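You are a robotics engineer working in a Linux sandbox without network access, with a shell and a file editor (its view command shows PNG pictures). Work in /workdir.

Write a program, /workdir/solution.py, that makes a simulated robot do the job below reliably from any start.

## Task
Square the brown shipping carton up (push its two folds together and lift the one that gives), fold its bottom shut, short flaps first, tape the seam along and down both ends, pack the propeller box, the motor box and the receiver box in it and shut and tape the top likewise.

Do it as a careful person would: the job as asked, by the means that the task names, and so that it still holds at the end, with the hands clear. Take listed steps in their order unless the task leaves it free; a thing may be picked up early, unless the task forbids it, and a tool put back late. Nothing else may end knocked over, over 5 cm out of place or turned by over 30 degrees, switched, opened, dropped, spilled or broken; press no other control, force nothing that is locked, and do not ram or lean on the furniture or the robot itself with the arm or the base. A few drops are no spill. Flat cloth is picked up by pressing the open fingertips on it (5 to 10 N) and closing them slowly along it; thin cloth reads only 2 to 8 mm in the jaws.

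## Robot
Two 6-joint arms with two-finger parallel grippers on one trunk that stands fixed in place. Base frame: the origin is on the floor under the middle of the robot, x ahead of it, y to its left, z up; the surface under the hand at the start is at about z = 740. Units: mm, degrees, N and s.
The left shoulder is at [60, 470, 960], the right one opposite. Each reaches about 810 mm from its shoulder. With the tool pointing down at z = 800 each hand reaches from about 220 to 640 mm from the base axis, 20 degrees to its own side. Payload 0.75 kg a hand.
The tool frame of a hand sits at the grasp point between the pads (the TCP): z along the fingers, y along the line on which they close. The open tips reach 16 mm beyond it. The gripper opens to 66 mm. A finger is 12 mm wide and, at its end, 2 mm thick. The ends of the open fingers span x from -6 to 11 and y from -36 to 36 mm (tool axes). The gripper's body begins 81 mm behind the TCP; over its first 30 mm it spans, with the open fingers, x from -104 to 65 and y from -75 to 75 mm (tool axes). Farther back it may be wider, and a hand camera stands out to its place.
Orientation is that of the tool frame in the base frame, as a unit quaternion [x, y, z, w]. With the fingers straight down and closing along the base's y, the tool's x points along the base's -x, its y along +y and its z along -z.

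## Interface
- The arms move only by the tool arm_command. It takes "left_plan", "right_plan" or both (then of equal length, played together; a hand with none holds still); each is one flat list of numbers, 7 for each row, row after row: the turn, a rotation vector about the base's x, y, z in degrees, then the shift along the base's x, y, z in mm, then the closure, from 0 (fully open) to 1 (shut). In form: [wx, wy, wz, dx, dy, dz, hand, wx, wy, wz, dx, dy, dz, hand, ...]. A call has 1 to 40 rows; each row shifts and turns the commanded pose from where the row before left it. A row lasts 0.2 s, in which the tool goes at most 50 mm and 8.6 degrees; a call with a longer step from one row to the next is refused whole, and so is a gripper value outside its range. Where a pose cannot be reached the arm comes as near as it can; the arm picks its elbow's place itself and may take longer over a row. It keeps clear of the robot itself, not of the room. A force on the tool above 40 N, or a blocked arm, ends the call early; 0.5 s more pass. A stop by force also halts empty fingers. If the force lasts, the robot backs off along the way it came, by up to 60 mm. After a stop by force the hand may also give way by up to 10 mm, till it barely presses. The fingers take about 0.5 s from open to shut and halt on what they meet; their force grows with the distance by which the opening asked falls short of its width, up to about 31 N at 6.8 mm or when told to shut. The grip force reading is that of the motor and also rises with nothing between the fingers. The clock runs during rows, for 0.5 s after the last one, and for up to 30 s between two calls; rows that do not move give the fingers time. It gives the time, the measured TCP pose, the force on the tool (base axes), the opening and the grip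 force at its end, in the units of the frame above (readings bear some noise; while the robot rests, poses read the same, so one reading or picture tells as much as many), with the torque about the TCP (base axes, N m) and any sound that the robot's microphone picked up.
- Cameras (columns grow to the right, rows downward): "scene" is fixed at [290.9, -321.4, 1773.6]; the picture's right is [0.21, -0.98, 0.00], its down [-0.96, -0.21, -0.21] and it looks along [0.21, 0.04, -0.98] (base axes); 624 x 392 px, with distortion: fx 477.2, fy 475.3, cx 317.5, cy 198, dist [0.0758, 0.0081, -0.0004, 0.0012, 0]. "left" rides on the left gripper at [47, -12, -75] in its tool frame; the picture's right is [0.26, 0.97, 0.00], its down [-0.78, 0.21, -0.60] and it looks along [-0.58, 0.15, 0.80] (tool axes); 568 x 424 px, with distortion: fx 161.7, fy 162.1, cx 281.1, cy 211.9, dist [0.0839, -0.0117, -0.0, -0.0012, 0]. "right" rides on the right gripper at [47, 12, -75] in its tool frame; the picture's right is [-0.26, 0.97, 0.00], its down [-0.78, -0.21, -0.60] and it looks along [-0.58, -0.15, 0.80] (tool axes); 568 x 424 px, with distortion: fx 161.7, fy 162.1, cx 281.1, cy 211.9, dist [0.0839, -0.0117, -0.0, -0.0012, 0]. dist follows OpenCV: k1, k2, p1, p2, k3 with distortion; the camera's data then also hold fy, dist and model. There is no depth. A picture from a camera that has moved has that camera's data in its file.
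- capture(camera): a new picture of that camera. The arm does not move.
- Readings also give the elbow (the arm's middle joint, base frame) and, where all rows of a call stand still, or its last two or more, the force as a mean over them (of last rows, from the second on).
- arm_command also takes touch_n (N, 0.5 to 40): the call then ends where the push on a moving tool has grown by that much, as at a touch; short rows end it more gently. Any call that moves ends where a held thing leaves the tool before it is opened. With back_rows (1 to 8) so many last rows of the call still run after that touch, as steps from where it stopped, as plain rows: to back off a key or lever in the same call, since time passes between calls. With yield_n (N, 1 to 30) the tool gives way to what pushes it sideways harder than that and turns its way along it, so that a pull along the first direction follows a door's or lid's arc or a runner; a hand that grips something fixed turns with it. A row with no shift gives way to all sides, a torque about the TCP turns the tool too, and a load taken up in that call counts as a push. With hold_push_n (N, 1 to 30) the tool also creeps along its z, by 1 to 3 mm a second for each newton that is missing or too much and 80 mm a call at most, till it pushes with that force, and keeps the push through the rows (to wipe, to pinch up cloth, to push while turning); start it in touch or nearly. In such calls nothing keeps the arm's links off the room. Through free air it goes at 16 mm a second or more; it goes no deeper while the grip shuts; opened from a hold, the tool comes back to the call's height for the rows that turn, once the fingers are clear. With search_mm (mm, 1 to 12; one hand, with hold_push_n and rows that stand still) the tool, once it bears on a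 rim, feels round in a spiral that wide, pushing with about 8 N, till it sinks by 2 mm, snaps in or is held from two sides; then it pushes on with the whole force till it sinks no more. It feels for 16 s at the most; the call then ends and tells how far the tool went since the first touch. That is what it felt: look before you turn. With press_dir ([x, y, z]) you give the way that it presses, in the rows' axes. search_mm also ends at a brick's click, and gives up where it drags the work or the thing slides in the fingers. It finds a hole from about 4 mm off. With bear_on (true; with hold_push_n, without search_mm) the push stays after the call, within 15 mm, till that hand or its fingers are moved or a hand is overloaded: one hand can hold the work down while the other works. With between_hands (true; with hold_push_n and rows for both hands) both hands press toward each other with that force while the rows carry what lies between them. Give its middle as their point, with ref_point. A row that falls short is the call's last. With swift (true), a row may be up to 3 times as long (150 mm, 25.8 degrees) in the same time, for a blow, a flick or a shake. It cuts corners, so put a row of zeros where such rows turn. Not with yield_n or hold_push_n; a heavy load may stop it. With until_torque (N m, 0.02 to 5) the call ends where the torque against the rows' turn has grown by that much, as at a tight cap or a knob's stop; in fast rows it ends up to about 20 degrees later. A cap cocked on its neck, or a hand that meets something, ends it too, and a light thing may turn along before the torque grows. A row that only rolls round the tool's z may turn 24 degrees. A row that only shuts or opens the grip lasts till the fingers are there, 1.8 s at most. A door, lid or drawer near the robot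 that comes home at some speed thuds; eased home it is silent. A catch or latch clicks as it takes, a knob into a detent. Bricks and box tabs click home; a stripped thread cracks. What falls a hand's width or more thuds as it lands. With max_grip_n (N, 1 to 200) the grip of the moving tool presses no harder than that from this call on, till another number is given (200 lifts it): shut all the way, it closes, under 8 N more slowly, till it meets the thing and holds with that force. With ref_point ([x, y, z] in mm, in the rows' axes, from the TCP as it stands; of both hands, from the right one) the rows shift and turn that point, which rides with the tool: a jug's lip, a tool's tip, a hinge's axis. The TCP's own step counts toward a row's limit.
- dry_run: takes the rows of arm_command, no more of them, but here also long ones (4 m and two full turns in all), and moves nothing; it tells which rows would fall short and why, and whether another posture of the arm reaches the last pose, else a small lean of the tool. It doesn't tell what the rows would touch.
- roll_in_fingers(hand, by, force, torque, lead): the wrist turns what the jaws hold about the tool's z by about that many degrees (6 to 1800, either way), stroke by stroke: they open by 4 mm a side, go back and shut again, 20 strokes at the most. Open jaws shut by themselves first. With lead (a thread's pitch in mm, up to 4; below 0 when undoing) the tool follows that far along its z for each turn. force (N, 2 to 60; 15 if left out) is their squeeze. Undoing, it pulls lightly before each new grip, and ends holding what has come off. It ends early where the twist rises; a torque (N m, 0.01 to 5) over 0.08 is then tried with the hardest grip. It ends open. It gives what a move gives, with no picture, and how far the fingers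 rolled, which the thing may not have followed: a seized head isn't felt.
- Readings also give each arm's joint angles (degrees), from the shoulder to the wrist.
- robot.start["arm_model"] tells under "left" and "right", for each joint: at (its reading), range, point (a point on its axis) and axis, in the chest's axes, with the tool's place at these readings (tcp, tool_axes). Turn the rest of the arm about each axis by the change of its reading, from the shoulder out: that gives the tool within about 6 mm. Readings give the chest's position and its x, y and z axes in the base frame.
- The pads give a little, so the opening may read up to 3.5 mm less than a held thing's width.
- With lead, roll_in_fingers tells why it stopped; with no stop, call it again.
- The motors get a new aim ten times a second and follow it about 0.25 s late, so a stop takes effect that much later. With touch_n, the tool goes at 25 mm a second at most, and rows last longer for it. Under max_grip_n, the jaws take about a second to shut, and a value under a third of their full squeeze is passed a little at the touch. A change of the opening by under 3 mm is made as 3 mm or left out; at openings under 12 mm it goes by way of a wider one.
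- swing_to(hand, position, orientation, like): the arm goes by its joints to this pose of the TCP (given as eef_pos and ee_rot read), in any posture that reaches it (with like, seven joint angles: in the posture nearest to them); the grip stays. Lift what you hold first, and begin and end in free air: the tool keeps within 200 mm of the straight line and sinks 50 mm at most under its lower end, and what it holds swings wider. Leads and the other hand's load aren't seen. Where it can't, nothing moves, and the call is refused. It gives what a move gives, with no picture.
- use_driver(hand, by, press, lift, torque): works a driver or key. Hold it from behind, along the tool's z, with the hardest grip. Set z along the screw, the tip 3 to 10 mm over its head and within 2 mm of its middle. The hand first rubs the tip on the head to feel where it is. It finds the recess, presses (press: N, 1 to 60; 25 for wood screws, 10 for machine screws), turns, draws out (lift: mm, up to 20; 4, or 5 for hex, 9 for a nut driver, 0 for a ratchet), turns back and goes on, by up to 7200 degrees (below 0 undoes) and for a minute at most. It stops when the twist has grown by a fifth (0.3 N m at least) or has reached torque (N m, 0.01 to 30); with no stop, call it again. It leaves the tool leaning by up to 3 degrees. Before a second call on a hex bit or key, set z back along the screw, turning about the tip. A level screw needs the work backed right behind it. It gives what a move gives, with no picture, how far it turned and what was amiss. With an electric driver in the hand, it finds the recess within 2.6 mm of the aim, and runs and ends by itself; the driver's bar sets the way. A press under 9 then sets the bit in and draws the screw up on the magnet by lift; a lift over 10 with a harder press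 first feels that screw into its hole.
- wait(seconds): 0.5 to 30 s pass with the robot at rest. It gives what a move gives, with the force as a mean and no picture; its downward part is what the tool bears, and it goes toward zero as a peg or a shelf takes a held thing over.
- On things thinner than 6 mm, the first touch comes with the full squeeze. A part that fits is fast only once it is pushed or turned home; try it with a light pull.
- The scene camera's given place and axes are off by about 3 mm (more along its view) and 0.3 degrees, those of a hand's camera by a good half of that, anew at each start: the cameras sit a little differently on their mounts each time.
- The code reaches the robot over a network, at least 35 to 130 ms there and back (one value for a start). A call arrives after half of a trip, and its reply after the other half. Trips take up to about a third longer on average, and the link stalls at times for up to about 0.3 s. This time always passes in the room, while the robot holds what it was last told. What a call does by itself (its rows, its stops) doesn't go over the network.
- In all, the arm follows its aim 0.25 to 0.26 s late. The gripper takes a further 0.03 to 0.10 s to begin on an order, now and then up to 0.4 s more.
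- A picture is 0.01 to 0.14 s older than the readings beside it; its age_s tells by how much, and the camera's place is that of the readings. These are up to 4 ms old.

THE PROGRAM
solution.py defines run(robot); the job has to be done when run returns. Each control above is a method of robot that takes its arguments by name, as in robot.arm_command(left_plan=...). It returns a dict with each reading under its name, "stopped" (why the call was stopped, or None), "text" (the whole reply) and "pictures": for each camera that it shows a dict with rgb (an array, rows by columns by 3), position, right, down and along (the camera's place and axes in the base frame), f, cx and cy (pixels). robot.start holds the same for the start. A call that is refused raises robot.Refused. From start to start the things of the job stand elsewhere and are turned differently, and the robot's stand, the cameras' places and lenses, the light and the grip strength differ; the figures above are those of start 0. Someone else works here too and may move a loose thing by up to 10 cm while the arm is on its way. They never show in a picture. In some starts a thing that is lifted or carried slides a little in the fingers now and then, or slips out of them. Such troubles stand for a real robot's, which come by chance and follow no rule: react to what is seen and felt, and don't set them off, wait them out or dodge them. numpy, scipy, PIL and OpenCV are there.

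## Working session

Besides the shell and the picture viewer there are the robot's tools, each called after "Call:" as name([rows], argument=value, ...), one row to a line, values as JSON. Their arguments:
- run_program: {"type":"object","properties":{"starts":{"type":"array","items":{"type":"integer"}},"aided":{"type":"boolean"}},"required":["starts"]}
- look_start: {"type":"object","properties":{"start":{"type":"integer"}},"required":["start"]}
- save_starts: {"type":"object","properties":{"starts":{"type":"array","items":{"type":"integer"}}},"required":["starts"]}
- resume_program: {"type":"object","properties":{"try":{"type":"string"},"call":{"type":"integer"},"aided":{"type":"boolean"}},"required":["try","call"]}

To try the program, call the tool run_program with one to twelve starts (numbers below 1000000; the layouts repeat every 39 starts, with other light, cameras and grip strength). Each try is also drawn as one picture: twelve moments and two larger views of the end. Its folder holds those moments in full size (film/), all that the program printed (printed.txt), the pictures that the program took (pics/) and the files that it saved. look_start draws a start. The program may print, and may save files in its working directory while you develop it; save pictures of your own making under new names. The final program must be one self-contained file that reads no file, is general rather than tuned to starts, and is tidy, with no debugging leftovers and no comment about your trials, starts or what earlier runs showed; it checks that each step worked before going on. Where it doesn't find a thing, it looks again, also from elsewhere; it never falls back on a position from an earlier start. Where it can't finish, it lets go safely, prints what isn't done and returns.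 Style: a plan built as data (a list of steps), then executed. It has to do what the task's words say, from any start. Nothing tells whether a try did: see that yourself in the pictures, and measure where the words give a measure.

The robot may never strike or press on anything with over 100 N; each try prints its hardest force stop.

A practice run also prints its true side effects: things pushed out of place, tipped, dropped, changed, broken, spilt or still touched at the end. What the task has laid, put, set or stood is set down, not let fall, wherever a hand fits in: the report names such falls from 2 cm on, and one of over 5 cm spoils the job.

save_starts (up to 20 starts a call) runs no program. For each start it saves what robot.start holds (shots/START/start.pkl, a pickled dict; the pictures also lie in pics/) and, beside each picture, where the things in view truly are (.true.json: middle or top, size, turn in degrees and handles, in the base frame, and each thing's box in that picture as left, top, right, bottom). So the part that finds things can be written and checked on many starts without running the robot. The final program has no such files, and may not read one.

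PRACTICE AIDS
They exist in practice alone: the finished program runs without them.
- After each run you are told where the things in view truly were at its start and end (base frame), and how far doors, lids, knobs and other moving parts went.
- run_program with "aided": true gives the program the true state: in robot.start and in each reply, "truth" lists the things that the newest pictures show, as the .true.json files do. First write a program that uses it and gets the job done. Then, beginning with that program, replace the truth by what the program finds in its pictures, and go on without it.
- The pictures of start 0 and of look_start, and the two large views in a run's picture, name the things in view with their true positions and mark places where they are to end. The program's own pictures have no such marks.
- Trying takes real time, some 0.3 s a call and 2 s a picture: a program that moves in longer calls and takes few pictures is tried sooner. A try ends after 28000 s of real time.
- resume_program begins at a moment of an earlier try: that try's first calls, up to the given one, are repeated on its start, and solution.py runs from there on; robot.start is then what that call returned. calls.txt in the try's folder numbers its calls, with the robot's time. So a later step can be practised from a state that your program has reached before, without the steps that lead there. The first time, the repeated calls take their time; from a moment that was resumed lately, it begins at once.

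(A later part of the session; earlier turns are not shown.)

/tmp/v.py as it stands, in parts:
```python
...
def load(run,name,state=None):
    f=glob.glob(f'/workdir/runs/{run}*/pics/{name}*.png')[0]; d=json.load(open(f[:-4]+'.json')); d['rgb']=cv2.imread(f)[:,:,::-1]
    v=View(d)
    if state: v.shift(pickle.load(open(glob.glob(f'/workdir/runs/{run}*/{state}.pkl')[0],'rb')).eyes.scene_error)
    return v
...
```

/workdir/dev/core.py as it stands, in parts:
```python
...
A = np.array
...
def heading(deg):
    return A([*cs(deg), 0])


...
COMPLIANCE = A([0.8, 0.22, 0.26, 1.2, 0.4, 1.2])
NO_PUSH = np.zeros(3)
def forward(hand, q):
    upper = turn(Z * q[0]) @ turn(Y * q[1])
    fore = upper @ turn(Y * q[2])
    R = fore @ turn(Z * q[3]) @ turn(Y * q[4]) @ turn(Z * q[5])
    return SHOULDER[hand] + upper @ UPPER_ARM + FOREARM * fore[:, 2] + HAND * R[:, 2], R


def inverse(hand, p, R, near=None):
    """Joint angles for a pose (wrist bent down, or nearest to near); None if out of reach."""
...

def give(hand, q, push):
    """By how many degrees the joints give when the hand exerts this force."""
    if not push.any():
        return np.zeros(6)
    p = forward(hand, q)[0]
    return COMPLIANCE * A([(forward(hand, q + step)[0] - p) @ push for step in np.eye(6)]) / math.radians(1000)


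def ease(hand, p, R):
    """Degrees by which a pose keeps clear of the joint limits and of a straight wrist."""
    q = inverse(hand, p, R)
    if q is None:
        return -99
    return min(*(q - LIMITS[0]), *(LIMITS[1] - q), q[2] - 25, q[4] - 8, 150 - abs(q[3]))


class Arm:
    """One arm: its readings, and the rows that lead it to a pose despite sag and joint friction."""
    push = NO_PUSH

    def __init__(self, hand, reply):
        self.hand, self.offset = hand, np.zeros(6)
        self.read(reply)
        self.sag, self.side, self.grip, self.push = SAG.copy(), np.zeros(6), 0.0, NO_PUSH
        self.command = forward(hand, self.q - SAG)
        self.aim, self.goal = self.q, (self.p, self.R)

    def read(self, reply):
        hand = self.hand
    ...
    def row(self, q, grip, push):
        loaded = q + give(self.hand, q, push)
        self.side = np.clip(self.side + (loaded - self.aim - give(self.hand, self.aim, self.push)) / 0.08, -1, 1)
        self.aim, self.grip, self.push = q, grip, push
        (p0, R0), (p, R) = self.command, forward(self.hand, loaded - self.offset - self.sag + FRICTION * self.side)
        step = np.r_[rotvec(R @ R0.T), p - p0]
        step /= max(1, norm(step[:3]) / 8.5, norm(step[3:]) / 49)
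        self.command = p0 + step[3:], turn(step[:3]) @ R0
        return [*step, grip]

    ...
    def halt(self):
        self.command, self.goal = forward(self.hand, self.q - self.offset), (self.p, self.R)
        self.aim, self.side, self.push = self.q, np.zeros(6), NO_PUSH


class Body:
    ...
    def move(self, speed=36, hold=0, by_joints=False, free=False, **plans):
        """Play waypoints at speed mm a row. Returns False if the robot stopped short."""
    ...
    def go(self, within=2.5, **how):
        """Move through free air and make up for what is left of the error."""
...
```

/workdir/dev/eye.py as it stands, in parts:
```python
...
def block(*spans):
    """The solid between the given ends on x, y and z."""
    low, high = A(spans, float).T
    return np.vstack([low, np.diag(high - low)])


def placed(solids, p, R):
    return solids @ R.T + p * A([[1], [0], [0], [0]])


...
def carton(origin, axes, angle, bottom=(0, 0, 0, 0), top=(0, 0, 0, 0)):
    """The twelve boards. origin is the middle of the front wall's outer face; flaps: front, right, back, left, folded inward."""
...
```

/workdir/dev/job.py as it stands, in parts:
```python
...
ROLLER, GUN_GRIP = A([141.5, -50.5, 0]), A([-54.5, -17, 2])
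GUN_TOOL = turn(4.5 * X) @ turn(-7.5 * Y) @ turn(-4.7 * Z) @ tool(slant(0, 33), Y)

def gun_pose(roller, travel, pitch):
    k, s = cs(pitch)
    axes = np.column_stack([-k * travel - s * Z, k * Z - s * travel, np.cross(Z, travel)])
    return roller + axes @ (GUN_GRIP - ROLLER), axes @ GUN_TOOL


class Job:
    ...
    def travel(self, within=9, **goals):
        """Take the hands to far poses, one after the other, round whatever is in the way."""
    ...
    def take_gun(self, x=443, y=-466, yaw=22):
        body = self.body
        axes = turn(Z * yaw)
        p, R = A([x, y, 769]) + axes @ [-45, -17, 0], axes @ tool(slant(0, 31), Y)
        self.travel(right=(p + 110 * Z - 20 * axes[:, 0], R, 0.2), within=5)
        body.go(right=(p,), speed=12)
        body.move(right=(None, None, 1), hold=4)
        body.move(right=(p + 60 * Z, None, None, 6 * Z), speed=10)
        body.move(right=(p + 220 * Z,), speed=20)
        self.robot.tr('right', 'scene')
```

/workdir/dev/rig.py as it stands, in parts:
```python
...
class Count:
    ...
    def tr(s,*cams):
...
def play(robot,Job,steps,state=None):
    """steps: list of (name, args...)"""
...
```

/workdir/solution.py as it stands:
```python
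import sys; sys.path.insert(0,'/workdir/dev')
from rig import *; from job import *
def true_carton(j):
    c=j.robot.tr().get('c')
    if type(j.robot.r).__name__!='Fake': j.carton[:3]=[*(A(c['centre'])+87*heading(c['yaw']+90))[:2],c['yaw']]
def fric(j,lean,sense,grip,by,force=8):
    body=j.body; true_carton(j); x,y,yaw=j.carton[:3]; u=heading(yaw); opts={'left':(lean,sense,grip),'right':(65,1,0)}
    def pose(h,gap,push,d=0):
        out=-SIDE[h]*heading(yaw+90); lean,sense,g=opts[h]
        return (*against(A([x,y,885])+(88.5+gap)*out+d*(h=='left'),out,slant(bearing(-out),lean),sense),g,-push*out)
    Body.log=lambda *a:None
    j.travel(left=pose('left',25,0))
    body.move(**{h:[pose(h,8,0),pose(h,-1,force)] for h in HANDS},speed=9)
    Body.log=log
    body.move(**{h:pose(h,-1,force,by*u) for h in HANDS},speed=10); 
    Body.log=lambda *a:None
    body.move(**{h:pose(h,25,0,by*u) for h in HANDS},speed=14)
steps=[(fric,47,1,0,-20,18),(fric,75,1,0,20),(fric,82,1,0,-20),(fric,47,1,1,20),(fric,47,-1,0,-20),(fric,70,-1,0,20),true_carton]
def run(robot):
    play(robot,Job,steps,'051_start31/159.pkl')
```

```bash
cd /workdir; cat /tmp/f.py; cat /tmp/g.py; cat dev/gun.py; tail -3 runs/052_start31/calls.txt; python3 - <<'E'
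import sys; sys.path.insert(0,'/workdir/dev')
import pickle, rig, job
j=pickle.load(open('/workdir/runs/051_start31/159.pkl','rb')); print(j.carton, j.body['left'].p, j.body['right'].p)
E
```

```text
import sys; sys.path.insert(0,'/workdir'); sys.path.insert(0,'/workdir/dev')
from rig import *; from job import *
import solution
Job.see_blank=lambda s:A([431,35,-88.])
def sc(s,g,*a,**k): s.carton=A(g,float); return s.carton
Job.see_carton=sc
match.share=1
def away(j): j.body.go(**AWAY,by_joints=True)
def put(j,*v): j.carton=A(v,float)
play(Fake(31),Job,[away]+[eval(a) if '(' in a else a for a in sys.argv[1:]]+solution.steps)
import sys; sys.path.insert(0,'/workdir/dev')
from rig import *; from job import *
Job.see_blank=lambda s:A([431,35,-88.])
def sc(s,g,*a,**k): s.carton=A(g,float); return s.carton
Job.see_carton=sc
match.share=1
def away(j): j.body.go(**AWAY,by_joints=True)
def put(j,*v): j.carton=A(v,float)
play(Fake(31),Job,[away]+[eval(a) if '(' in a else a for a in sys.argv[1:]])
import sys; sys.path.insert(0,'/workdir/dev')
from plan import *
from lib import boxpts, gap
ROLLER=A([141.5,-50.5,0]); GR=A([-54.5,-17,2])
T=turn(X*4.5)@turn(Y*-7.5)@turn(Z*-4.7)@tool([cs(57)[0],0,-cs(57)[1]],Y)
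GP=np.vstack([boxpts((-153,-24),(-29,-5),(-18,18)),[[37.5+55*cs(a)[0],7.5+55*cs(a)[1],z] for a in range(0,360,15) for z in (-29,0,25)],[[141.5-s*165,-50.5+s*22+d,z] for s in np.linspace(0,1,12) for z in (-29,25) for d in (-10,25)]])
def gunaxes(t,psi,cant=0):
    k,s=cs(psi); gx=-(k*t+s*Z); gy=-s*t+k*Z; return np.column_stack([gx,gy,np.cross(gx,gy)])
def gunpose(ro,t,psi):
    G=gunaxes(t,psi); return ro+G@(GR-ROLLER),G@T
def gunpts(ro,t,psi):
    p,R=gunpose(ro,t,psi); return np.vstack([ro+(GP-ROLLER)@gunaxes(t,psi).T,p+hp('right',22)@R.T])
def holdpose(spot,az,lean,flip,w=66):
    R=leaning(heading(az),lean,heading(az+90)*flip); return at(spot-R@[3.5,0,TIP],spot[2]+lowest(R,w)),R
207 281.5 s arm_command
208 282.4 s arm_command
209 282.5 s capture
[ 407.   -87.4 -166.    87.1   -0.8   90.   -24.2   93.8] [344.6  53.7 907.8] [ 419.5 -241.3  909.3]
```

```bash
cd /workdir; cat > solution.py <<'E'
import sys; sys.path.insert(0,'/workdir/dev')
from rig import *; from job import *
steps=['fold_long','take_gun']
def run(robot):
    play(robot,Job,steps,'051_start31/159.pkl')
E
python3 /tmp/f.py "(put,407,-87,-166,88,-1,94,-24,94)" 2>&1 | cut -c1-200 | tail -50
```

```text
== away
        hh 188 plat 204 tab 299 thing 999 l[-24 -36 126   4  81 -25] q6>81 r[ 24 -36 126  -4  81  25] q6>81
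[1 3s]  L p[250 400 1040] e[0 0 0] r[0 0 0] F[0 0 0] w66 R p[250 -400 1040] e[0 0 0] r[0 0 0] F[0 0 0] w66
== put 407 -87 -166 88 -1 94 -24 94
== fold_long
   route left 1
        hh 382 plat 118 tab 184 thing 999 l[-45  17 107 -60  26  80] q6>26
[2 8s]  L p[373 51 927] e[0 0 0] r[0 0 0] F[0 0 0] w66
   route right 3
        hh 287 plat 118 tab 184 thing 999 r[  7  22  94  52  79 -25] q6>79
[3 10s]  R p[456 -268 960] e[0 0 0] r[0 0 0] F[0 0 0] w66
        hh 229 plat 121 tab 184 thing 999 l[-47  21 100 -54  26  72] q6>25 r[ 10  21  95  53  77 -23] q6>77
[4 11s]  L p[381 18 927] e[0 0 0] r[0 0 0] F[0 0 0] w66 R p[450 -244 960] e[0 0 0] r[0 0 0] F[0 0 0] w66
        hh 216 plat 122 tab 184 thing 999 l[-48  22  98 -53  26  70] q6>26 r[ 12  20  94  51  76 -20] q6>76
[5 13s]  L p[383 12 927] e[0 0 0] r[0 0 0] F[0 0 0] w66 R p[447 -235 969] e[0 0 0] r[0 0 0] F[0 0 0] w66
        hh 135 plat 122 tab 184 thing 999 l[-49  22  98 -53  26  70] q6>25 r[27 19 87 35 71  1] q6>70
[6 15s]  L p[377 7 929] e[-5 -6 2] r[0 0 -1] F[0 0 0] w66 R p[423 -162 973] e[-9 11 -3] r[0 1 1] F[0 0 0] w66
        hh 115 plat 122 tab 181 thing 999 l[-48  22  98 -53  26  70] q6>25 r[34 24 85 19 67 13] q6>67
[7 17s]  L p[383 12 927] e[0 0 0] r[0 0 0] F[0 0 0] w66 R p[424 -154 925] e[-2 -3 -10] r[-1 1 0] F[0 0 0] w66
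        hh 128 plat 121 tab 177 thing 999 l[-47  13  96 -39  35  55] q6>25 r[34 24 85 19 67 13] q6>67
[8 19s]  L p[378 31 1006] e[0 0 0] r[0 0 0] F[0 0 0] w66 R p[424 -155 921] e[-3 -5 -14] r[-2 1 0] F[0 0 0] w66
        hh 55 plat 164 tab 177 thing 999 l[-51  23  82 -33  36  46] q6>35 r[35 24 85 20 67 13] q6>67
[9 22s]  L p[385 -30 1000] e[-6 -4 -4] r[0 0 -1] F[0 0 0] w66 R p[414 -143 921] e[-12 7 -13] r[-1 2 1] F[0 0 0] w66
        hh 32 plat 156 tab 177 thing 999 l[-52  30  74 -30  37  42] q6>36 r[35 24 85 20 67 13] q6>67
[10 23s]  L p[395 -60 979] e[-5 -2 -9] r[1 1 -1] F[0 0 0] w66 R p[418 -148 921] e[-9 3 -13] r[-1 1 1] F[0 0 0] w66
        hh 22 plat 139 tab 177 thing 999 l[-53  39  67 -30  35  41] q6>35 r[34 24 85 19 67 13] q6>67
[11 26s]  L p[406 -87 936] e[-2 2 -13] r[1 1 0] F[0 0 0] w66 R p[424 -155 921] e[-3 -4 -14] r[-2 1 0] F[0 0 0] w66
        hh 25 plat 134 tab 174 thing 999 l[-53  40  68 -29  35  41] q6>35 r[34 23 84 20 67 13] q6>67
[12 27s]  L p[403 -83 916] e[-4 7 -34] r[3 2 -1] F[0 0 0] w66 R p[427 -150 934] e[0 0 0] r[0 0 0] F[0 0 0] w66
        hh 27 plat 134 tab 174 thing 999 r[29 18 77 19 81 12] q6>70
[13 28s]  R p[436 -189 1014] e[0 0 0] r[0 0 0] F[0 0 0] w66
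   route right 1
        hh 80 plat 134 tab 174 thing 999 r[ 24 -36 126  -4  81  25] q6>81
[14 31s]  R p[250 -400 1040] e[0 0 0] r[0 0 0] F[0 0 0] w66
== take_gun
   route right 1
        hh 245 plat 108 tab 142 thing 999 r[-18  -5 140  46  27 -78] q6>27
[15 33s]  R p[389 -506 879] e[0 0 0] r[0 0 0] F[0 0 0] w53
        hh 328 plat 101 tab 32 thing 999 r[ -15   20  140  107   19 -140] q6>18
[16 36s]  R p[408 -499 769] e[0 0 0] r[0 0 0] F[0 0 0] w53
        hh 329 plat 101 tab 32 thing 999 r[ -15   20  140  107   19 -140] q6>19
[17 38s]  R p[408 -499 769] e[0 0 0] r[0 0 0] F[0 0 0] w3
        hh 325 plat 102 tab 43 thing 999 r[-15   7 139  68  20 -99] q6>18
[18 39s]  R p[412 -499 834] e[4 -1 5] r[0 -1 0] F[0 0 0] w3
        hh 327 plat 129 tab 117 thing 999 r[-15 -15 125  26  47 -51] q6>22
[19 42s]  R p[411 -499 996] e[3 0 7] r[0 -1 0] F[0 0 0] w3
```

Call:
resume_program(try="051_start31", call=178, aided=true)

```text
start 31: the program ran to its end; ended at 287 s after 28 calls; force stops 0; side effects: spares carton back bottom is still touched; spares carton front bottom is still touched; spares gun is still touched; picture: runs/053_start31/film.png
truly, at the start (base frame, mm): brown shipping carton middle [416.0, -46.0, 742.0], turned -87.0 degrees; propeller box middle [431.0, 207.0, 757.0], turned -108.0 degrees; brown shipping carton inside top [371.0, -48.0, 828.0], turned -87.0 degrees; motor box middle [327.0, 258.0, 760.0], turned 94.0 degrees; receiver box middle [642.0, 177.0, 755.0], turned 137.0 degrees; brown shipping carton left bottom flap middle [324.0, -15.0, 749.0], turned to 0.0 degrees (shut 90.0, open 0.0); brown shipping carton front bottom flap middle [322.0, -50.0, 742.0], turned to 0.0 degrees (shut 90.0, open 0.0); brown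 shipping carton left wall middle [414.0, -11.0, 749.0], turned to 2.0 degrees (shut 90.0, open 0.0); brown shipping carton back bottom flap middle [330.0, -220.0, 752.0], turned to 0.0 degrees (shut 90.0, open 0.0); brown shipping carton left top flap middle [504.0, -6.0, 749.0], turned to 0.0 degrees (shut 90.0, open 0.0); brown shipping carton back wall middle [424.0, -215.0, 752.0], turned to 178.0 degrees (shut 90.0, open 0.0); brown shipping carton front top flap middle [510.0, -41.0, 742.0], turned to 0.0 degrees (shut 90.0, open 0.0); brown shipping carton back top flap middle [518.0, -211.0, 752.0], turned to 0.0 degrees (shut 90.0, open 0.0)
truly, at the end (base frame, mm): brown shipping carton middle [390.0, -4.0, 876.0], turned -166.0 degrees; propeller box middle [430.0, 235.0, 757.0], turned -109.0 degrees; brown shipping carton inside top [410.0, -89.0, 921.0], turned -166.0 degrees; motor box middle [327.0, 258.0, 760.0], turned 94.0 degrees; receiver box middle [642.0, 177.0, 755.0], turned 137.0 degrees; brown shipping carton back bottom flap middle [414.0, -132.0, 927.0], turned to 90.4 degrees (shut 90.0, open 0.0); brown shipping carton front bottom flap middle [400.0, -46.0, 930.0], turned to 86.7 degrees (shut 90.0, open 0.0); brown shipping carton right bottom flap middle [331.0, -109.0, 919.0], turned to 94.9 degrees (shut 90.0, open 0.0); red tape gun middle [442.0, -460.0, 977.0], turned 22.0 degrees; brown shipping carton left bottom flap middle [483.0, -70.0, 920.0], turned to 93.6 degrees (shut 90.0, open 0.0); brown shipping carton back wall middle [424.0, -174.0, 876.0], turned to 92.0 degrees (shut 90.0, open 0.0); brown shipping carton right wall middle [289.0, -118.0, 876.0], turned to 88.0 degrees (shut 90.0, open 0.0); brown shipping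 carton left wall middle [526.0, -61.0, 876.0], turned to 88.0 degrees (shut 90.0, open 0.0); brown shipping carton back top flap middle [424.0, -174.0, 783.0], turned to 0.7 degrees (shut 90.0, open 0.0); brown shipping carton right top flap middle [289.0, -117.0, 786.0], turned to 1.2 degrees (shut 90.0, open 0.0); brown shipping carton left top flap middle [526.0, -61.0, 786.0], turned to -0.5 degrees (shut 90.0, open 0.0)
truly, parts that move: brown shipping carton left bottom flap turns from 90 (shut) to 0 (open) degrees: 0 at the start, 0 to 93.7 on the way, 93.6 at the end; brown shipping carton front bottom flap turns from 90 (shut) to 0 (open) degrees: 0 at the start, -1.3 to 87.1 on the way, 86.7 at the end; brown shipping carton left wall turns from 90 (shut) to 0 (open) degrees: 2 at the start, 2 to 88.1 on the way, 88 at the end; brown shipping carton back bottom flap turns from 90 (shut) to 0 (open) degrees: 0 at the start, -23.6 to 90.4 on the way, 90.4 at the end; brown shipping carton left top flap turns from 90 (shut) to 0 (open) degrees: 0 at the start, -0.5 to 0 on the way, -0.5 at the end; brown shipping carton back wall turns from 90 (shut) to 0 (open) degrees: 178 at the start, 91.9 to 178 on the way, 92 at the end; brown shipping carton front top flap turns from 90 (shut) to 0 (open) degrees: 0 at the start, -0.9 to 0.9 on the way, 0.9 at the end; brown shipping carton back top flap turns from 90 (shut) to 0 (open) degrees: 0 at the start, 0 to 2.6 on the way, 0.7 at the end
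```

```bash
cd /workdir; dev/L; dev/V
```

```text
/workdir/runs/053_start31
== fold_long
   route left 3
[160 251s]  L p[374 50 926] e[1 0 -1] r[0 1 -1] F[1 -2 -6] w66
   route right 1
[161 254s]  R p[457 -270 961] e[1 -1 1] r[0 1 1] F[2 0 -5] w66
[162 255s]  L p[381 17 929] e[0 0 2] r[0 0 -1] F[-5 6 1] w66 R p[450 -245 961] e[0 -1 1] r[0 0 0] F[12 1 -2] w66
[163 256s]  L p[383 13 927] e[1 1 0] r[0 0 0] F[-4 6 1] w66 R p[448 -236 967] e[1 -1 -2] r[0 0 0] F[2 0 -6] w66
[164 259s]  L p[382 9 928] e[-1 -2 1] r[0 0 0] F[-2 5 1] w66 R p[433 -174 977] e[1 -1 1] r[0 0 0] F[-7 -10 1] w66
    truth [390.0, -5.0, 876.0] -167.0 90 BBF=36 LBF=94 RBF=95 BW=92 LW=88 RW=88
[166 261s]  L p[382 12 925] e[-1 0 -2] r[0 0 0] F[0 -2 2] w66 R p[426 -150 935] e[0 1 0] r[1 0 0] F[-6 -3 6] w66
    truth [390.0, -5.0, 876.0] -166.0 90 BBF=90 LBF=94 RBF=95 BW=92 LW=88 RW=88
[168 263s]  L p[376 28 1004] e[-2 -2 -2] r[0 1 0] F[1 -2 -5] w66 R p[426 -150 934] e[0 1 0] r[0 0 0] F[2 2 13] w66
[169 265s]  L p[396 -25 1001] e[4 1 -3] r[0 1 0] F[-7 12 0] w66 R p[426 -151 934] e[-1 0 0] r[1 1 0] F[-7 -9 8] w66
    truth [390.0, -6.0, 876.0] -166.0 90 BBF=90 fBF=29 LBF=94 RBF=95 BTF=2 BW=92 LW=88 RW=88
[171 267s]  L p[403 -55 980] e[3 4 -7] r[0 1 0] F[-8 14 1] w66 R p[427 -152 934] e[0 -1 0] r[1 0 0] F[-3 -5 12] w66
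    truth [390.0, -7.0, 876.0] -166.0 90 BBF=90 fBF=59 LBF=94 RBF=95 BTF=3 BW=92 RW=88
[173 270s]  L p[409 -91 946] e[1 -1 -3] r[-1 0 -1] F[-5 7 7] w66 R p[427 -152 934] e[0 -1 0] r[0 0 0] F[4 3 15] w66
    truth [390.0, -7.0, 876.0] -166.0 90 BBF=90 fBF=87 LBF=94 RBF=95 BTF=3 BW=92 LW=88 RW=88
[175 271s]  L p[403 -92 945] e[-4 -2 -4] r[0 0 -2] F[6 -8 19] w66 R p[427 -151 936] e[1 0 1] r[1 0 0] F[-2 0 -5] w66
[176 272s]  R p[436 -191 1013] e[0 -2 -2] r[0 0 0] F[0 0 -6] w66
   route right 1
[177 275s]  R p[250 -399 1041] e[0 1 1] r[1 0 0] F[4 2 3] w66
    truth [390.0, -4.0, 876.0] -166.0 90 BBF=90 fBF=87 LBF=94 RBF=95 BW=92 LW=88 RW=88
   saved 179
== take_gun
   route right 1
[180 277s]  R p[387 -505 881] e[-2 1 2] r[-1 1 0] F[2 0 4] w53
[181 280s]  R p[405 -500 769] e[-3 -1 0] r[-1 1 0] F[-5 2 3] w53
[182 281s]  R p[406 -499 769] e[-2 -1 0] r[-1 1 0] F[-4 2 4] w53
[183 282s]  R p[407 -499 769] e[-1 0 0] r[0 0 0] F[-5 2 4] w22
[184 284s]  R p[407 -498 827] e[-1 1 -2] r[0 1 0] F[0 0 -10] w22
[185 286s]  R p[405 -497 985] e[-3 2 -4] r[0 1 1] F[1 -1 -10] w22
    truth [390.0, -4.0, 876.0] -166.0 90 BBF=90 fBF=87 LBF=94 RBF=95 BW=92 LW=88 RW=88
    roller [ 592. -452.  959.] [-91.3 398.1  27.9] psi 116 cant 56 tcp [-50. -19.  -1.] slip [0. 1. 5.]
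   saved 187Traceback (most recent call last):
  File "/workdir/dev/V", line 5, in <module>
    if a[-1].startswith('run='): run=glob.glob('/workdir/runs/'+a.pop()[4:]+'*')[0]
       ~^^^^
IndexError: list index out of range
```

```bash
cd /workdir; ls runs/053_start31/pics | tail -8; python3 dev/mont.py v/a.png 2 1 runs/053_start31/pics/*left.png runs/053_start31/pics/*right.png 2>&1 | tail -2; cat dev/mont.py; grep -n "def guntruth" -A14 dev/mo.py
```

```text
243_scene.json
243_scene.png
244_left.json
244_left.png
251_right.json
251_right.png
252_scene.json
252_scene.png
import sys,cv2,numpy as np,glob
# mont.py out cols scale files...
out,cols,sc=sys.argv[1],int(sys.argv[2]),float(sys.argv[3]); fs=sys.argv[4:]
ims=[]
for f in fs:
    im=cv2.imread(f); c=np.zeros((424,624,3),np.uint8); im=im[:424,:624]; c[:im.shape[0],:im.shape[1]]=im
    c=cv2.resize(c,None,fx=sc,fy=sc,interpolation=cv2.INTER_CUBIC if sc>1 else cv2.INTER_AREA)
    cv2.putText(c,f.split('/')[-1][:-4],(4,16),0,0.55,(0,255,255),2); ims.append(c)
while len(ims)%cols: ims.append(ims[0]*0)
cv2.imwrite(out,np.vstack([np.hstack(ims[i:i+cols]) for i in range(0,len(ims),cols)]))
94:def guntruth(g,guess):
95-    from scipy.optimize import least_squares
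96-    c=A(g['centre']); hd=A(g['handles'][0])
97-    def f(x):
98-        G=Rot.from_rotvec(x).as_matrix()@guess
99-        return np.r_[c+G@[-93.5,-17,0]-hd,(math.degrees(math.acos(np.clip(G[2,2],-1,1)))-g['tilt'])*1.6,x*3]
100-    G=Rot.from_rotvec(least_squares(f,np.zeros(3)+.01).x).as_matrix()@guess
101-    return c,G
102-def gunrep(b,T=None):
103-    g=b.truth.get('red tape gun')
104-    if not g: return
105-    a=b.a['right']; T=guntool(57) if T is None else T; c,G=guntruth(g,a.R@T.T)
106-    print('    roller',c+G@ROLLER,'axis',np.round(G[:,2]*100),'psi %.0f'%math.degrees(math.atan2(-G[2,0],G[2,1])),'tcp in gun',G.T@(a.p-c),'slip',rotvec(G.T@a.R@T.T))
```

View /workdir/runs/053_start31/film.png

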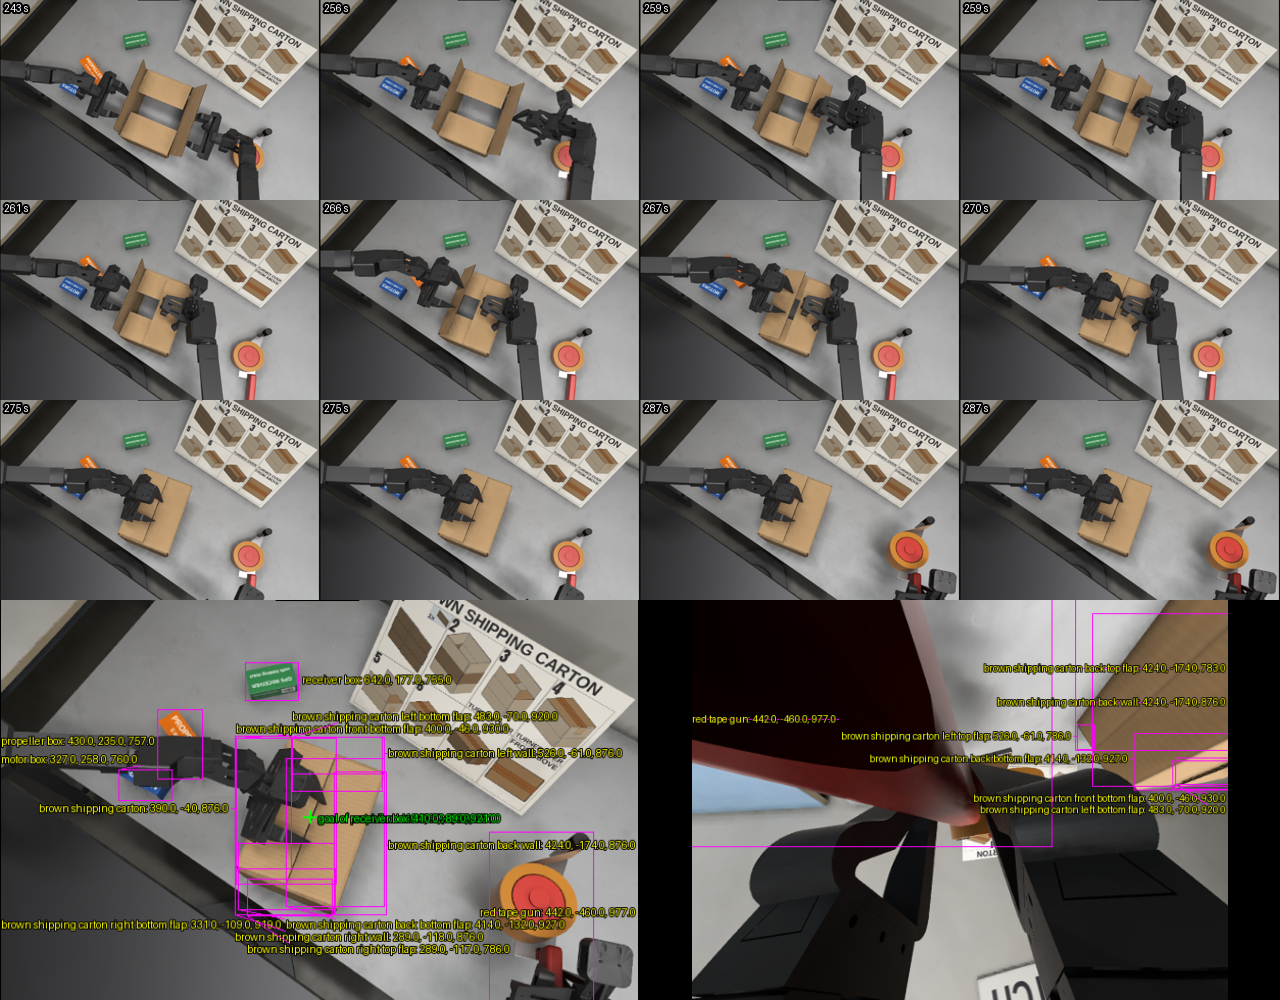

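```bash
cd /workdir; python3 - <<'E'
import re
s=open('dev/core.py').read()
s=s.replace('''def give(hand, q, push):
    """By how many degrees the joints give when the hand exerts this force."""
    if not push.any():
        return np.zeros(6)
    p = forward(hand, q)[0]
    return COMPLIANCE * A([(forward(hand, q + step)[0] - p) @ push for step in np.eye(6)]) / math.radians(1000)
''','''def give(hand, q, forces):
    """By how many degrees the joints give when the hand exerts forces, each at a point in tool axes."""
    forces = [(point, force) for point, force in forces if force.any()]
    if not forces:
        return np.zeros(6)
    poses = [forward(hand, q + step) for step in np.eye(7, 6)]
    work = A([sum((p + R @ point) @ force for point, force in forces) for p, R in poses])
    return COMPLIANCE * (work[:6] - work[6]) / math.radians(1000)
''')
s=s.replace('''    push = NO_PUSH

    def __init__(self, hand, reply):''','''    push, point, weight, bent = NO_PUSH, NO_PUSH, (NO_PUSH, NO_PUSH), np.zeros(6)

    def __init__(self, hand, reply):''')
s=s.replace('''        loaded = q + give(self.hand, q, push)
        self.side = np.clip(self.side + (loaded - self.aim - give(self.hand, self.aim, self.push)) / 0.08, -1, 1)
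        self.aim, self.grip, self.push = q, grip, push
''','''        bent = give(self.hand, q, [(self.point, push), self.weight])
        loaded = q + bent
        self.side = np.clip(self.side + (loaded - self.aim - self.bent) / 0.08, -1, 1)
        self.aim, self.bent, self.grip, self.push = q, bent, grip, push
''')
s=s.replace('''self.aim, self.side, self.push = self.q, np.zeros(6), NO_PUSH''','''self.aim, self.side, self.bent, self.push = self.q, np.zeros(6), np.zeros(6), NO_PUSH''')
open('dev/core.py','w').write(s)
E
grep -n "give(" dev/*.py; cat /tmp/k3.py | head -60; grep -n "roller" runs/02[4-9]*/log.txt | cut -c1-220 | head -40
```

```text
dev/core.py:112:def give(hand, q, forces):
dev/core.py:173:        bent = give(self.hand, q, [(self.point, push), self.weight])
import sys; sys.path.insert(0,'/workdir/dev')
from gun import *
path=[(-135,-50,72),(-135,12,72),(-60,12,68),(0,12,60),(70,12,50),(135,12,35),(135,-50,30),(135,-50,50)]
for top,az,cx,cy in ((931,-180,380,-140),(931,-180,380,-20),(931,-165,380,-100),(931,-135,340,-140),(844,-180,380,-60),(844,-150,380,-140),(844,-135,360,-100)):
  print(top,az,cx,cy); t=heading(az)
  for s,h,psi in path:
    p,R=gunpose(A([cx,cy,top+h])+s*t,t,psi); q=inverse('right',p,R); print('   ',p.round(),None if q is None else q.round())
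runs/024_start25/log.txt:6:    roller [ 631.5 -577.9  769. ] axis [  0.  -0. 100.] psi 79 tcp in gun [-46.4 -15.4  -0.9] slip [ 0.2 33.  -0.4]
runs/024_start25/log.txt:9:    roller [ 631.  -579.6  769. ] axis [  0.  -0. 100.] psi 79 tcp in gun [-47.2 -17.9  -1.9] slip [ 0.2 32.9  0.6]
runs/024_start25/log.txt:12:    roller [ 598.8 -562.   806.3] axis [66.  1. 75.] psi 93 tcp in gun [-55.1 -17.   -2.2] slip [ 5.8 -6.9 -4.2]
runs/024_start25/log.txt:15:    roller [ 568.  -144.5  842.9] axis [ 14. -99.  -3.] psi 42 tcp in gun [-55.3 -16.    2.4] slip [ 3.8 -7.5 -4.7]
runs/024_start25/log.txt:20:    roller [ 575.9 -145.4  789.9] axis [ 14. -99.  -3.] psi 41 tcp in gun [-54.6 -17.3   2. ] slip [ 4.6 -7.1 -4.7]
runs/024_start25/log.txt:23:    roller [ 574.9 -145.5  770. ] axis [ 15. -99.  -3.] psi 41 tcp in gun [-54.7 -17.4   2.1] slip [ 4.5 -7.9 -4. ]
runs/024_start25/log.txt:26:    roller [ 578.1 -145.7  764.7] axis [ 16. -99.  -2.] psi 40 tcp in gun [-54.2 -17.    1.9] slip [ 4.6 -7.5 -4.1]
runs/024_start25/log.txt:29:    roller [ 586.  -143.   765.4] axis [ 16. -99.  -2.] psi 37 tcp in gun [-54.4 -17.6   2. ] slip [ 3.8 -7.3 -5. ]
runs/024_start25/log.txt:32:    roller [ 568.  -143.   764.4] axis [ 16. -99.  -2.] psi 37 tcp in gun [-54.5 -17.5   2.7] slip [ 3.9 -7.5 -5.2]
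runs/024_start25/log.txt:35:    roller [ 537.2 -143.8  766.2] axis [ 16. -99.  -2.] psi 37 tcp in gun [-53.5 -17.1   2.5] slip [ 4.  -7.5 -5.8]
runs/024_start25/log.txt:38:    roller [ 498.1 -145.   765.3] axis [ 14. -99.  -2.] psi 37 tcp in gun [-54.2 -17.7   2.1] slip [ 3.6 -7.  -5.4]
runs/024_start25/log.txt:41:    roller [ 454.3 -147.7  801.5] axis [ 15. -99.  -2.] psi 41 tcp in gun [-54.1 -17.    1.7] slip [ 4.7 -7.3 -4.7]
runs/026_start25/log.txt:6:    roller [457.5  74.1 855.1] axis [ -9.   1. 100.] psi -177 tcp in gun [-57.2 -19.   -0.9] slip [ 3.5 -6.5 -5.1]
runs/026_start25/log.txt:11:    roller [456.5  73.2 851.6] axis [ -8.   3. 100.] psi 176 tcp in gun [-56.5 -19.6  -0.5] slip [ 3.4 -6.8 -5.2]
runs/026_start25/log.txt:19:    roller [456.5  72.2 848. ] axis [ -8.   4. 100.] psi 169 tcp in gun [-56.6 -18.7  -0.9] slip [ 3.5 -7.1 -5.3]
runs/026_start25/log.txt:24:    roller [454.2  73.  849.6] axis [ -8.   2. 100.] psi 176 tcp in gun [-57.  -19.3  -0.9] slip [ 3.5 -6.4 -5.8]
runs/026_start25/log.txt:29:    roller [455.5  72.2 847. ] axis [ -8.   4. 100.] psi 169 tcp in gun [-57.  -19.6  -1. ] slip [ 3.6 -7.  -5.2]
runs/027_start25/log.txt:6:    roller [ 565.3 -144.2  765.6] axis [   2. -100.   -0.] psi 40 tcp in gun [-53.5 -17.5   2.5] slip [ 4.1 -7.4 -6.1]
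runs/027_start25/log.txt:9:    roller [ 517.5 -146.1  765.3] axis [   1. -100.   -0.] psi 39 tcp in gun [-53.5 -17.3   1.9] slip [ 3.9 -7.2 -6.8]
runs/027_start25/log.txt:12:    roller [ 482.5 -150.3  815.8] axis [  -2. -100.   -2.] psi 44 tcp in gun [-53.7 -17.2   2.1] slip [ 3.  -7.1 -5.9]
runs/027_start25/log.txt:17:    roller [ 584.2 -144.   764.2] axis [   1. -100.   -0.] psi 32 tcp in gun [-52.2 -16.6   2.3] slip [  2.8  -7.  -12.8]
runs/027_start25/log.txt:20:    roller [ 537.4 -145.9  766.1] axis [   1. -100.   -0.] psi 31 tcp in gun [-51.8 -17.3   1.9] slip [  3.2  -7.3 -13.4]
runs/027_start25/log.txt:23:    roller [ 481.1 -152.7  810.6] axis [  -3. -100.   -0.] psi 45 tcp in gun [-54.5 -17.2   1.9] slip [ 3.8 -6.7 -5. ]
runs/027_start25/log.txt:28:    roller [ 567.4 -148.5  765.3] axis [   1. -100.    2.] psi 66 tcp in gun [-54.4 -14.7   1.3] slip [ 5.1 -4.7 -5.3]
runs/027_start25/log.txt:31:    roller [ 544.5 -151.   765.3] axis [  -0. -100.   -0.] psi 58 tcp in gun [-53.7 -14.5   0.8] slip [  3.   -6.6 -12.1]
runs/027_start25/log.txt:34:    roller [ 481.2 -153.6  805.8] axis [   1. -100.    2.] psi 69 tcp in gun [-55.  -15.1  -0.1] slip [ 4.9 -6.6 -5.9]
runs/027_start25/log.txt:39:    roller [ 564.7 -144.7  764.6] axis [  -0. -100.   -2.] psi 19 tcp in gun [-52.1 -18.5   3.1] slip [ 2.5 -7.3 -6.4]
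runs/027_start25/log.txt:42:    roller [ 515.8 -145.7  765. ] axis [  -0. -100.   -2.] psi 18 tcp in gun [-52.7 -18.2   2.5] slip [ 2.5 -7.2 -7.3]
runs/029_start25/log.txt:10:    roller [503.9  11.4 762. ] axis [  -6. -100.    3.] psi 68 tcp in gun [-55.8 -14.7   0.4] slip [ 5.4 -3.7 -4.8]
runs/029_start25/log.txt:13:    roller [457.   10.7 762. ] axis [  -6. -100.    3.] psi 63 tcp in gun [-55.2 -14.3   0.3] slip [ 5.1 -4.6 -7.7]
runs/029_start25/log.txt:16:    roller [425.8   7.2 798. ] axis [  -8. -100.    5.] psi 71 tcp in gun [-56.5 -15.3  -0.4] slip [ 4.6 -5.  -4.8]
runs/029_start25/log.txt:21:    roller [598.6   4.3 762.3] axis [  -9. -100.    2.] psi 65 tcp in gun [-55.6 -15.3   0.1] slip [ 3.9 -4.4 -4.8]
runs/029_start25/log.txt:24:    roller [521.1   4.5 761.9] axis [  -8. -100.    3.] psi 64 tcp in gun [-55.7 -15.    0.9] slip [ 4.6 -4.3 -5.4]
runs/029_start25/log.txt:27:    roller [498.4   1.6 802.1] axis [-10. -99.   5.] psi 68 tcp in gun [-56.1 -15.2   0.1] slip [ 4.1 -4.2 -5.2]
```

```bash
cd /workdir; python3 - <<'E'
s=open('dev/job.py').read()
s=s.replace('''def gun_pose(roller''','''GUN = placed(A([block((-154, -24), (-29, -5), (-18, 18)), block((-18, 93), (-48, 63), (-29, 25)),
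                block((93, 154), (-63, -15), (-29, 25))]), -GUN_TOOL.T @ GUN_GRIP, GUN_TOOL.T)


def gun_pose(roller''')
s=s.replace('''        body.move(right=(p + 60 * Z, None, None, 6 * Z), speed=10)
''','''        arm = body["right"]
        arm.weight, arm.point = (-GUN_TOOL.T @ GUN_GRIP, 6 * Z), GUN_TOOL.T @ (ROLLER - GUN_GRIP)
        self.loads = {"left": [], "right": [GUN]}
        body.move(right=(p + 60 * Z,), speed=10)
''')
open('dev/job.py','w').write(s)
E
cat > solution.py <<'E'
import sys; sys.path.insert(0,'/workdir/dev')
from rig import *; from job import *
def fix(j):
    arm=j.body['right']; arm.weight, arm.point = (-GUN_TOOL.T @ GUN_GRIP, 6 * Z), GUN_TOOL.T @ (ROLLER - GUN_GRIP); arm.push=NO_PUSH
    j.loads = {"left": [], "right": [GUN]}
    j.carton[:3]=410,-89,-166; j.top=A([410,-89,931.]); j.carton[4:]=90
def gp(j,s,h,psi,fs=0,fz=0):
    t=heading(j.carton[2]); return (*gun_pose(j.top+s*t+h*Z,t,psi),None,fs*t+fz*Z)
def approach(j):
    j.travel(right=gp(j,-160,60,72)); j.robot.tr('scene')
    j.body.go(right=gp(j,-150,-50,72),speed=15); j.robot.tr('scene','right','left')
def roll(j,*pts,speed=8,cams=('scene',)):
    j.body.move(right=[gp(j,*p) for p in pts],speed=speed); j.robot.tr(*cams)
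steps=[fix,approach,(roll,(-136,-50,72)),(roll,(-135,-50,72,3)),(roll,(-135,-25,72,3)),(roll,(-135,0,72,3),(-132,8,72,2,-2),(-123,12,72,0,-5)),(roll,(-90,12,72,0,-8))]
def run(robot):
    play(robot,Job,steps,'053_start31/187.pkl')
E
python3 /tmp/f.py "(put,407,-87,-166,88,-1,94,-24,94)" fold_long take_gun 2>&1 | cut -c1-200 | tail -24
```

```text
        hh 245 plat 108 tab 142 thing 999 r[-18  -5 140  46  27 -78] q6>27
[15 33s]  R p[389 -506 879] e[0 0 0] r[0 0 0] F[0 0 0] w53
        hh 328 plat 101 tab 32 thing 999 r[ -15   20  140  107   19 -140] q6>18
[16 36s]  R p[408 -499 769] e[0 0 0] r[0 0 0] F[0 0 0] w53
        hh 329 plat 101 tab 32 thing 999 r[ -15   20  140  107   19 -140] q6>19
[17 38s]  R p[408 -499 769] e[0 0 0] r[0 0 0] F[0 0 0] w3
        hh 325 plat 103 tab 47 thing 999 r[-15   7 139  68  20 -99] q6>18
[18 39s]  R p[412 -499 834] e[4 -1 5] r[0 -1 0] F[0 0 0] w3
        hh 327 plat 130 tab 117 thing 999 r[-15 -15 125  26  47 -51] q6>22
[19 42s]  R p[411 -498 997] e[4 1 8] r[0 -1 0] F[0 0 0] w3
== fix
== approach
tance(st[0],str) else st[0](job,*st[1:])
                                                                   ~~~~~^^^^^^^^^^^^^
  File "/workdir/solution.py", line 10, in approach
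    j.travel(right=gp(j,-160,60,72)); j.robot.tr('scene')
    ~~~~~~~~^^^^^^^^^^^^^^^^^^^^^^^^
  File "/workdir/dev/job.py", line 139, in travel
    way = route(hand, body[hand].aim, body[hand].solve(p, R, None), self.loads[hand], solids); print('   route', hand, len(way))
                                      ~~~~~~~~~~~~~~~~^^^^^^^^^^^^
  File "/workdir/dev/core.py", line 159, in solve
    raise Trouble(f"the {self.hand} hand cannot reach {p.round()}")
core.Trouble: the right hand cannot reach [ 538.  -59. 1188.]
```

```bash
cd /workdir; cat > /tmp/k4.py <<'E'
import sys; sys.path.insert(0,'/workdir/dev')
from job import *
np.set_printoptions(precision=0,suppress=True,linewidth=170)
path=[(-150,-50,72),(-135,-50,72),(-135,12,72),(-60,12,68),(0,12,60),(70,12,50),(135,12,35),(135,-50,30),(135,-50,50)]
for top,az,cx,cy in eval(sys.argv[1]):
  print(top,az,cx,cy); t=heading(az)
  for s,h,psi in path:
    p,R=gun_pose(A([cx,cy,top+h])+s*t,t,psi); q=inverse('right',p,R); print('   ',(s,h,psi),p,q,round(ease('right',p,R)))
E
python3 /tmp/k4.py "[(931,-166,410,-89),(931,-150,380,-140)]"
```

```text
931 -166 410 -89
    (-150, -50, 72) [ 528.  -62. 1078.] [28. 37. 46. 46. 71. 98.] 21
    (-135, -50, 72) [ 514.  -65. 1078.] [29. 33. 53. 47. 69. 96.] 28
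    (-135, 12, 72) [ 514.  -65. 1140.] [ 29.  37.  33.  44.  80. 107.] 8
    (-60, 12, 68) [ 428.  -87. 1137.] [32. 12. 75. 46. 63. 95.] 50
    (0, 12, 60) [ 344. -108. 1129.] [ 38.  -7. 101.  48.  49.  86.] 41
    (70, 12, 50) [ 245. -132. 1115.] [ 51. -26. 124.  44.  31.  86.] 23
    (135, 12, 35) [ 142. -158. 1083.] [  84.  -41.  145.  -61.   16. -170.] 5
    (135, -50, 30) [ 131. -161. 1008.] [  91.  -32.  158. -124.   27. -105.] 19
    (135, -50, 50) [ 182. -148. 1053.] [ 64. -33. 141.  41.  15.  93.] 7
931 -150 380 -140
    (-150, -50, 72) [ 486.  -81. 1078.] [27. 36. 49. 51. 84. 86.] 24
    (-135, -50, 72) [ 473.  -89. 1078.] [27. 31. 56. 51. 82. 83.] 31
    (-135, 12, 72) [ 473.  -89. 1140.] [27. 35. 38. 51. 91. 94.] 13
    (-60, 12, 68) [ 396. -133. 1137.] [26. 10. 78. 52. 80. 79.] 46
    (0, 12, 60) [ 321. -176. 1129.] [ 25. -10. 105.  56.  72.  66.] 54
    (70, 12, 50) [ 233. -227. 1115.] [ 21. -32. 129.  61.  69.  53.] 49
    (135, 12, 35) [ 142. -280. 1083.] [  4. -62. 152.  69.  81.  38.] 26
    (135, -50, 30) [ 132. -286. 1008.] [ -5. -63. 168.  73.  84.  16.] 10
    (135, -50, 50) [ 177. -259. 1053.] [ 17. -45. 147.  63.  70.  45.] 31
```

```bash
cd /workdir; sed -i 's/gp(j,-160,60,72)); j.robot.tr(.scene.)/gp(j,-160,-40,72))/' solution.py; python3 /tmp/f.py "(put,407,-87,-166,88,-1,94,-24,94)" fold_long take_gun 2>&1 | cut -c1-200 | tail -24 | sed -n '/== fix/,$p'
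```

```text
== fix
== approach
   route right 1
        hh 91 plat 134 tab 174 thing 999 r[ 28  41  35  46  75 102] q6>48
[20 46s]  R p[536 -58 1104] e[-2 1 16] r[2 -1 0] F[0 0 0] w3
        hh 86 plat 134 tab 174 thing 999 r[ 28  41  36  45  75 102] q6>75
[21 48s]  R p[538 -59 1090] e[0 0 2] r[0 0 0] F[0 0 0] w3
        hh 77 plat 134 tab 174 thing 999 r[28 37 46 46 71 98] q6>71
[22 49s]  R p[528 -61 1079] e[0 0 1] r[0 0 0] F[0 0 0] w3
== roll (-136, -50, 72)
        hh 70 plat 134 tab 174 thing 999 r[29 33 53 47 69 96] q6>69
[23 50s]  R p[515 -65 1078] e[0 0 0] r[0 0 0] F[0 0 0] w3
== roll (-135, -50, 72, 3)
        hh 62 plat 134 tab 174 thing 999 r[29 33 53 47 69 97] q6>70
[24 51s]  R p[507 -60 1076] e[-7 6 -1] r[0 1 1] F[0 0 0] w3
== roll (-135, -25, 72, 3)
        hh 64 plat 134 tab 174 thing 999 r[ 29  34  47  46  73 101] q6>70
[25 52s]  R p[507 -59 1102] e[-7 6 -1] r[0 1 1] F[0 0 0] w3
== roll (-135, 0, 72, 3) (-132, 8, 72, 2, -2) (-123, 12, 72, 0, -5)
        hh 75 plat 134 tab 174 thing 999 r[ 29  33  42  43  77 105] q6>74
[26 54s]  R p[504 -69 1128] e[2 -1 -12] r[-1 1 0] F[0 0 0] w3
== roll (-90, 12, 72, 0, -8)
        hh 53 plat 134 tab 174 thing 999 r[ 30  24  58  44  72 102] q6>72
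[27 56s]  R p[473 -78 1121] e[3 -2 -19] r[-2 1 0] F[0 0 0] w3
```

Call:
resume_program(try="053_start31", call=206, aided=true)

```text
start 31: the program ran to its end; ended at 293 s after 2 calls; force stops 1, the hardest at 40 N; side effects: spares carton back bottom is still touched; spares carton front bottom is still touched; spares gun is still touched; spares gun does not stay where it was left; picture: runs/054_start31/film.png
truly, at the start (base frame, mm): brown shipping carton middle [416.0, -46.0, 742.0], turned -87.0 degrees; propeller box middle [431.0, 207.0, 757.0], turned -108.0 degrees; brown shipping carton inside top [371.0, -48.0, 828.0], turned -87.0 degrees; motor box middle [327.0, 258.0, 760.0], turned 94.0 degrees; receiver box middle [642.0, 177.0, 755.0], turned 137.0 degrees; brown shipping carton left bottom flap middle [324.0, -15.0, 749.0], turned to 0.0 degrees (shut 90.0, open 0.0); brown shipping carton front bottom flap middle [322.0, -50.0, 742.0], turned to 0.0 degrees (shut 90.0, open 0.0); brown shipping carton left wall middle [414.0, -11.0, 749.0], turned to 2.0 degrees (shut 90.0, open 0.0); brown shipping carton back bottom flap middle [330.0, -220.0, 752.0], turned to 0.0 degrees (shut 90.0, open 0.0); brown shipping carton left top flap middle [504.0, -6.0, 749.0], turned to 0.0 degrees (shut 90.0, open 0.0); brown shipping carton back wall middle [424.0, -215.0, 752.0], turned to 178.0 degrees (shut 90.0, open 0.0); brown shipping carton front top flap middle [510.0, -41.0, 742.0], turned to 0.0 degrees (shut 90.0, open 0.0); brown shipping carton back top flap middle [518.0, -211.0, 752.0], turned to 0.0 degrees (shut 90.0, open 0.0)
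truly, at the end (base frame, mm): brown shipping carton middle [390.0, -4.0, 876.0], turned -166.0 degrees; propeller box middle [430.0, 235.0, 757.0], turned -109.0 degrees; brown shipping carton inside top [410.0, -89.0, 921.0], turned -166.0 degrees; motor box middle [327.0, 258.0, 760.0], turned 94.0 degrees; receiver box middle [642.0, 177.0, 755.0], turned 137.0 degrees; brown shipping carton back bottom flap middle [414.0, -132.0, 927.0], turned to 90.4 degrees (shut 90.0, open 0.0); brown shipping carton front bottom flap middle [400.0, -46.0, 930.0], turned to 86.4 degrees (shut 90.0, open 0.0); brown shipping carton right bottom flap middle [331.0, -109.0, 919.0], turned to 94.9 degrees (shut 90.0, open 0.0); red tape gun middle [563.0, -63.0, 998.0], turned 4.0 degrees; brown shipping carton left bottom flap middle [483.0, -69.0, 921.0], turned to 93.6 degrees (shut 90.0, open 0.0); brown shipping carton back wall middle [424.0, -174.0, 876.0], turned to 92.0 degrees (shut 90.0, open 0.0); brown shipping carton right wall middle [289.0, -118.0, 876.0], turned to 88.0 degrees (shut 90.0, open 0.0); brown shipping carton left wall middle [525.0, -61.0, 876.0], turned to 88.0 degrees (shut 90.0, open 0.0); brown shipping carton front top flap middle [390.0, -5.0, 783.0], turned to 1.0 degrees (shut 90.0, open 0.0); brown shipping carton right top flap middle [289.0, -117.0, 787.0], turned to 1.2 degrees (shut 90.0, open 0.0); leaflet middle [783.0, -198.0, 873.0], turned -93.0 degrees
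truly, parts that move: brown shipping carton left bottom flap turns from 90 (shut) to 0 (open) degrees: 0 at the start, 0 to 93.7 on the way, 93.6 at the end; brown shipping carton front bottom flap turns from 90 (shut) to 0 (open) degrees: 0 at the start, -1.3 to 87.1 on the way, 86.4 at the end; brown shipping carton left wall turns from 90 (shut) to 0 (open) degrees: 2 at the start, 2 to 88.1 on the way, 88 at the end; brown shipping carton back bottom flap turns from 90 (shut) to 0 (open) degrees: 0 at the start, -23.6 to 90.4 on the way, 90.4 at the end; brown shipping carton left top flap turns from 90 (shut) to 0 (open) degrees: 0 at the start, 0 to 0 on the way, 0 at the end; brown shipping carton back wall turns from 90 (shut) to 0 (open) degrees: 178 at the start, 91.9 to 178 on the way, 92 at the end; brown shipping carton front top flap turns from 90 (shut) to 0 (open) degrees: 0 at the start, -0.9 to 1 on the way, 1 at the end; brown shipping carton back top flap turns from 90 (shut) to 0 (open) degrees: 0 at the start, 0 to 2.6 on the way, 0.7 at the end
```

```bash
cd /workdir; dev/L; ls runs/054*/pics/*.png | xargs -n1 basename | tr '\n' ' '
```

```text
/workdir/runs/054_start31
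== fix
   saved 187
== approach
   route right 1
[188 291s]  R p[533 -55 1087] e[-5 4 0] r[2 1 2] F[-19 -10 -10] w22
[189 293s] stopped in row 1 (right hand): the force on the tool passed  R p[536 -63 1052] e[0 0 0] r[0 0 0] F[-2 -1 -4] w22
Traceback (most recent call last):
  File "/workdir/dev/rig.py", line 81, in play
    try: getattr(job,st[0])(*st[1:]) if isinstance(st[0],str) else st[0](job,*st[1:])
                                                                   ~~~~~^^^^^^^^^^^^^
  File "solution.py", line 11, in approach
    j.body.go(right=gp(j,-150,-50,72),speed=15); j.robot.tr('scene','right','left')
    ~~~~~~~~~^^^^^^^^^^^^^^^^^^^^^^^^^^^^^^^^^^
  File "/workdir/dev/core.py", line 256, in go
    raise Trouble("a hand met something on its way")
core.Trouble: a hand met something on its way

255_scene.png 
```

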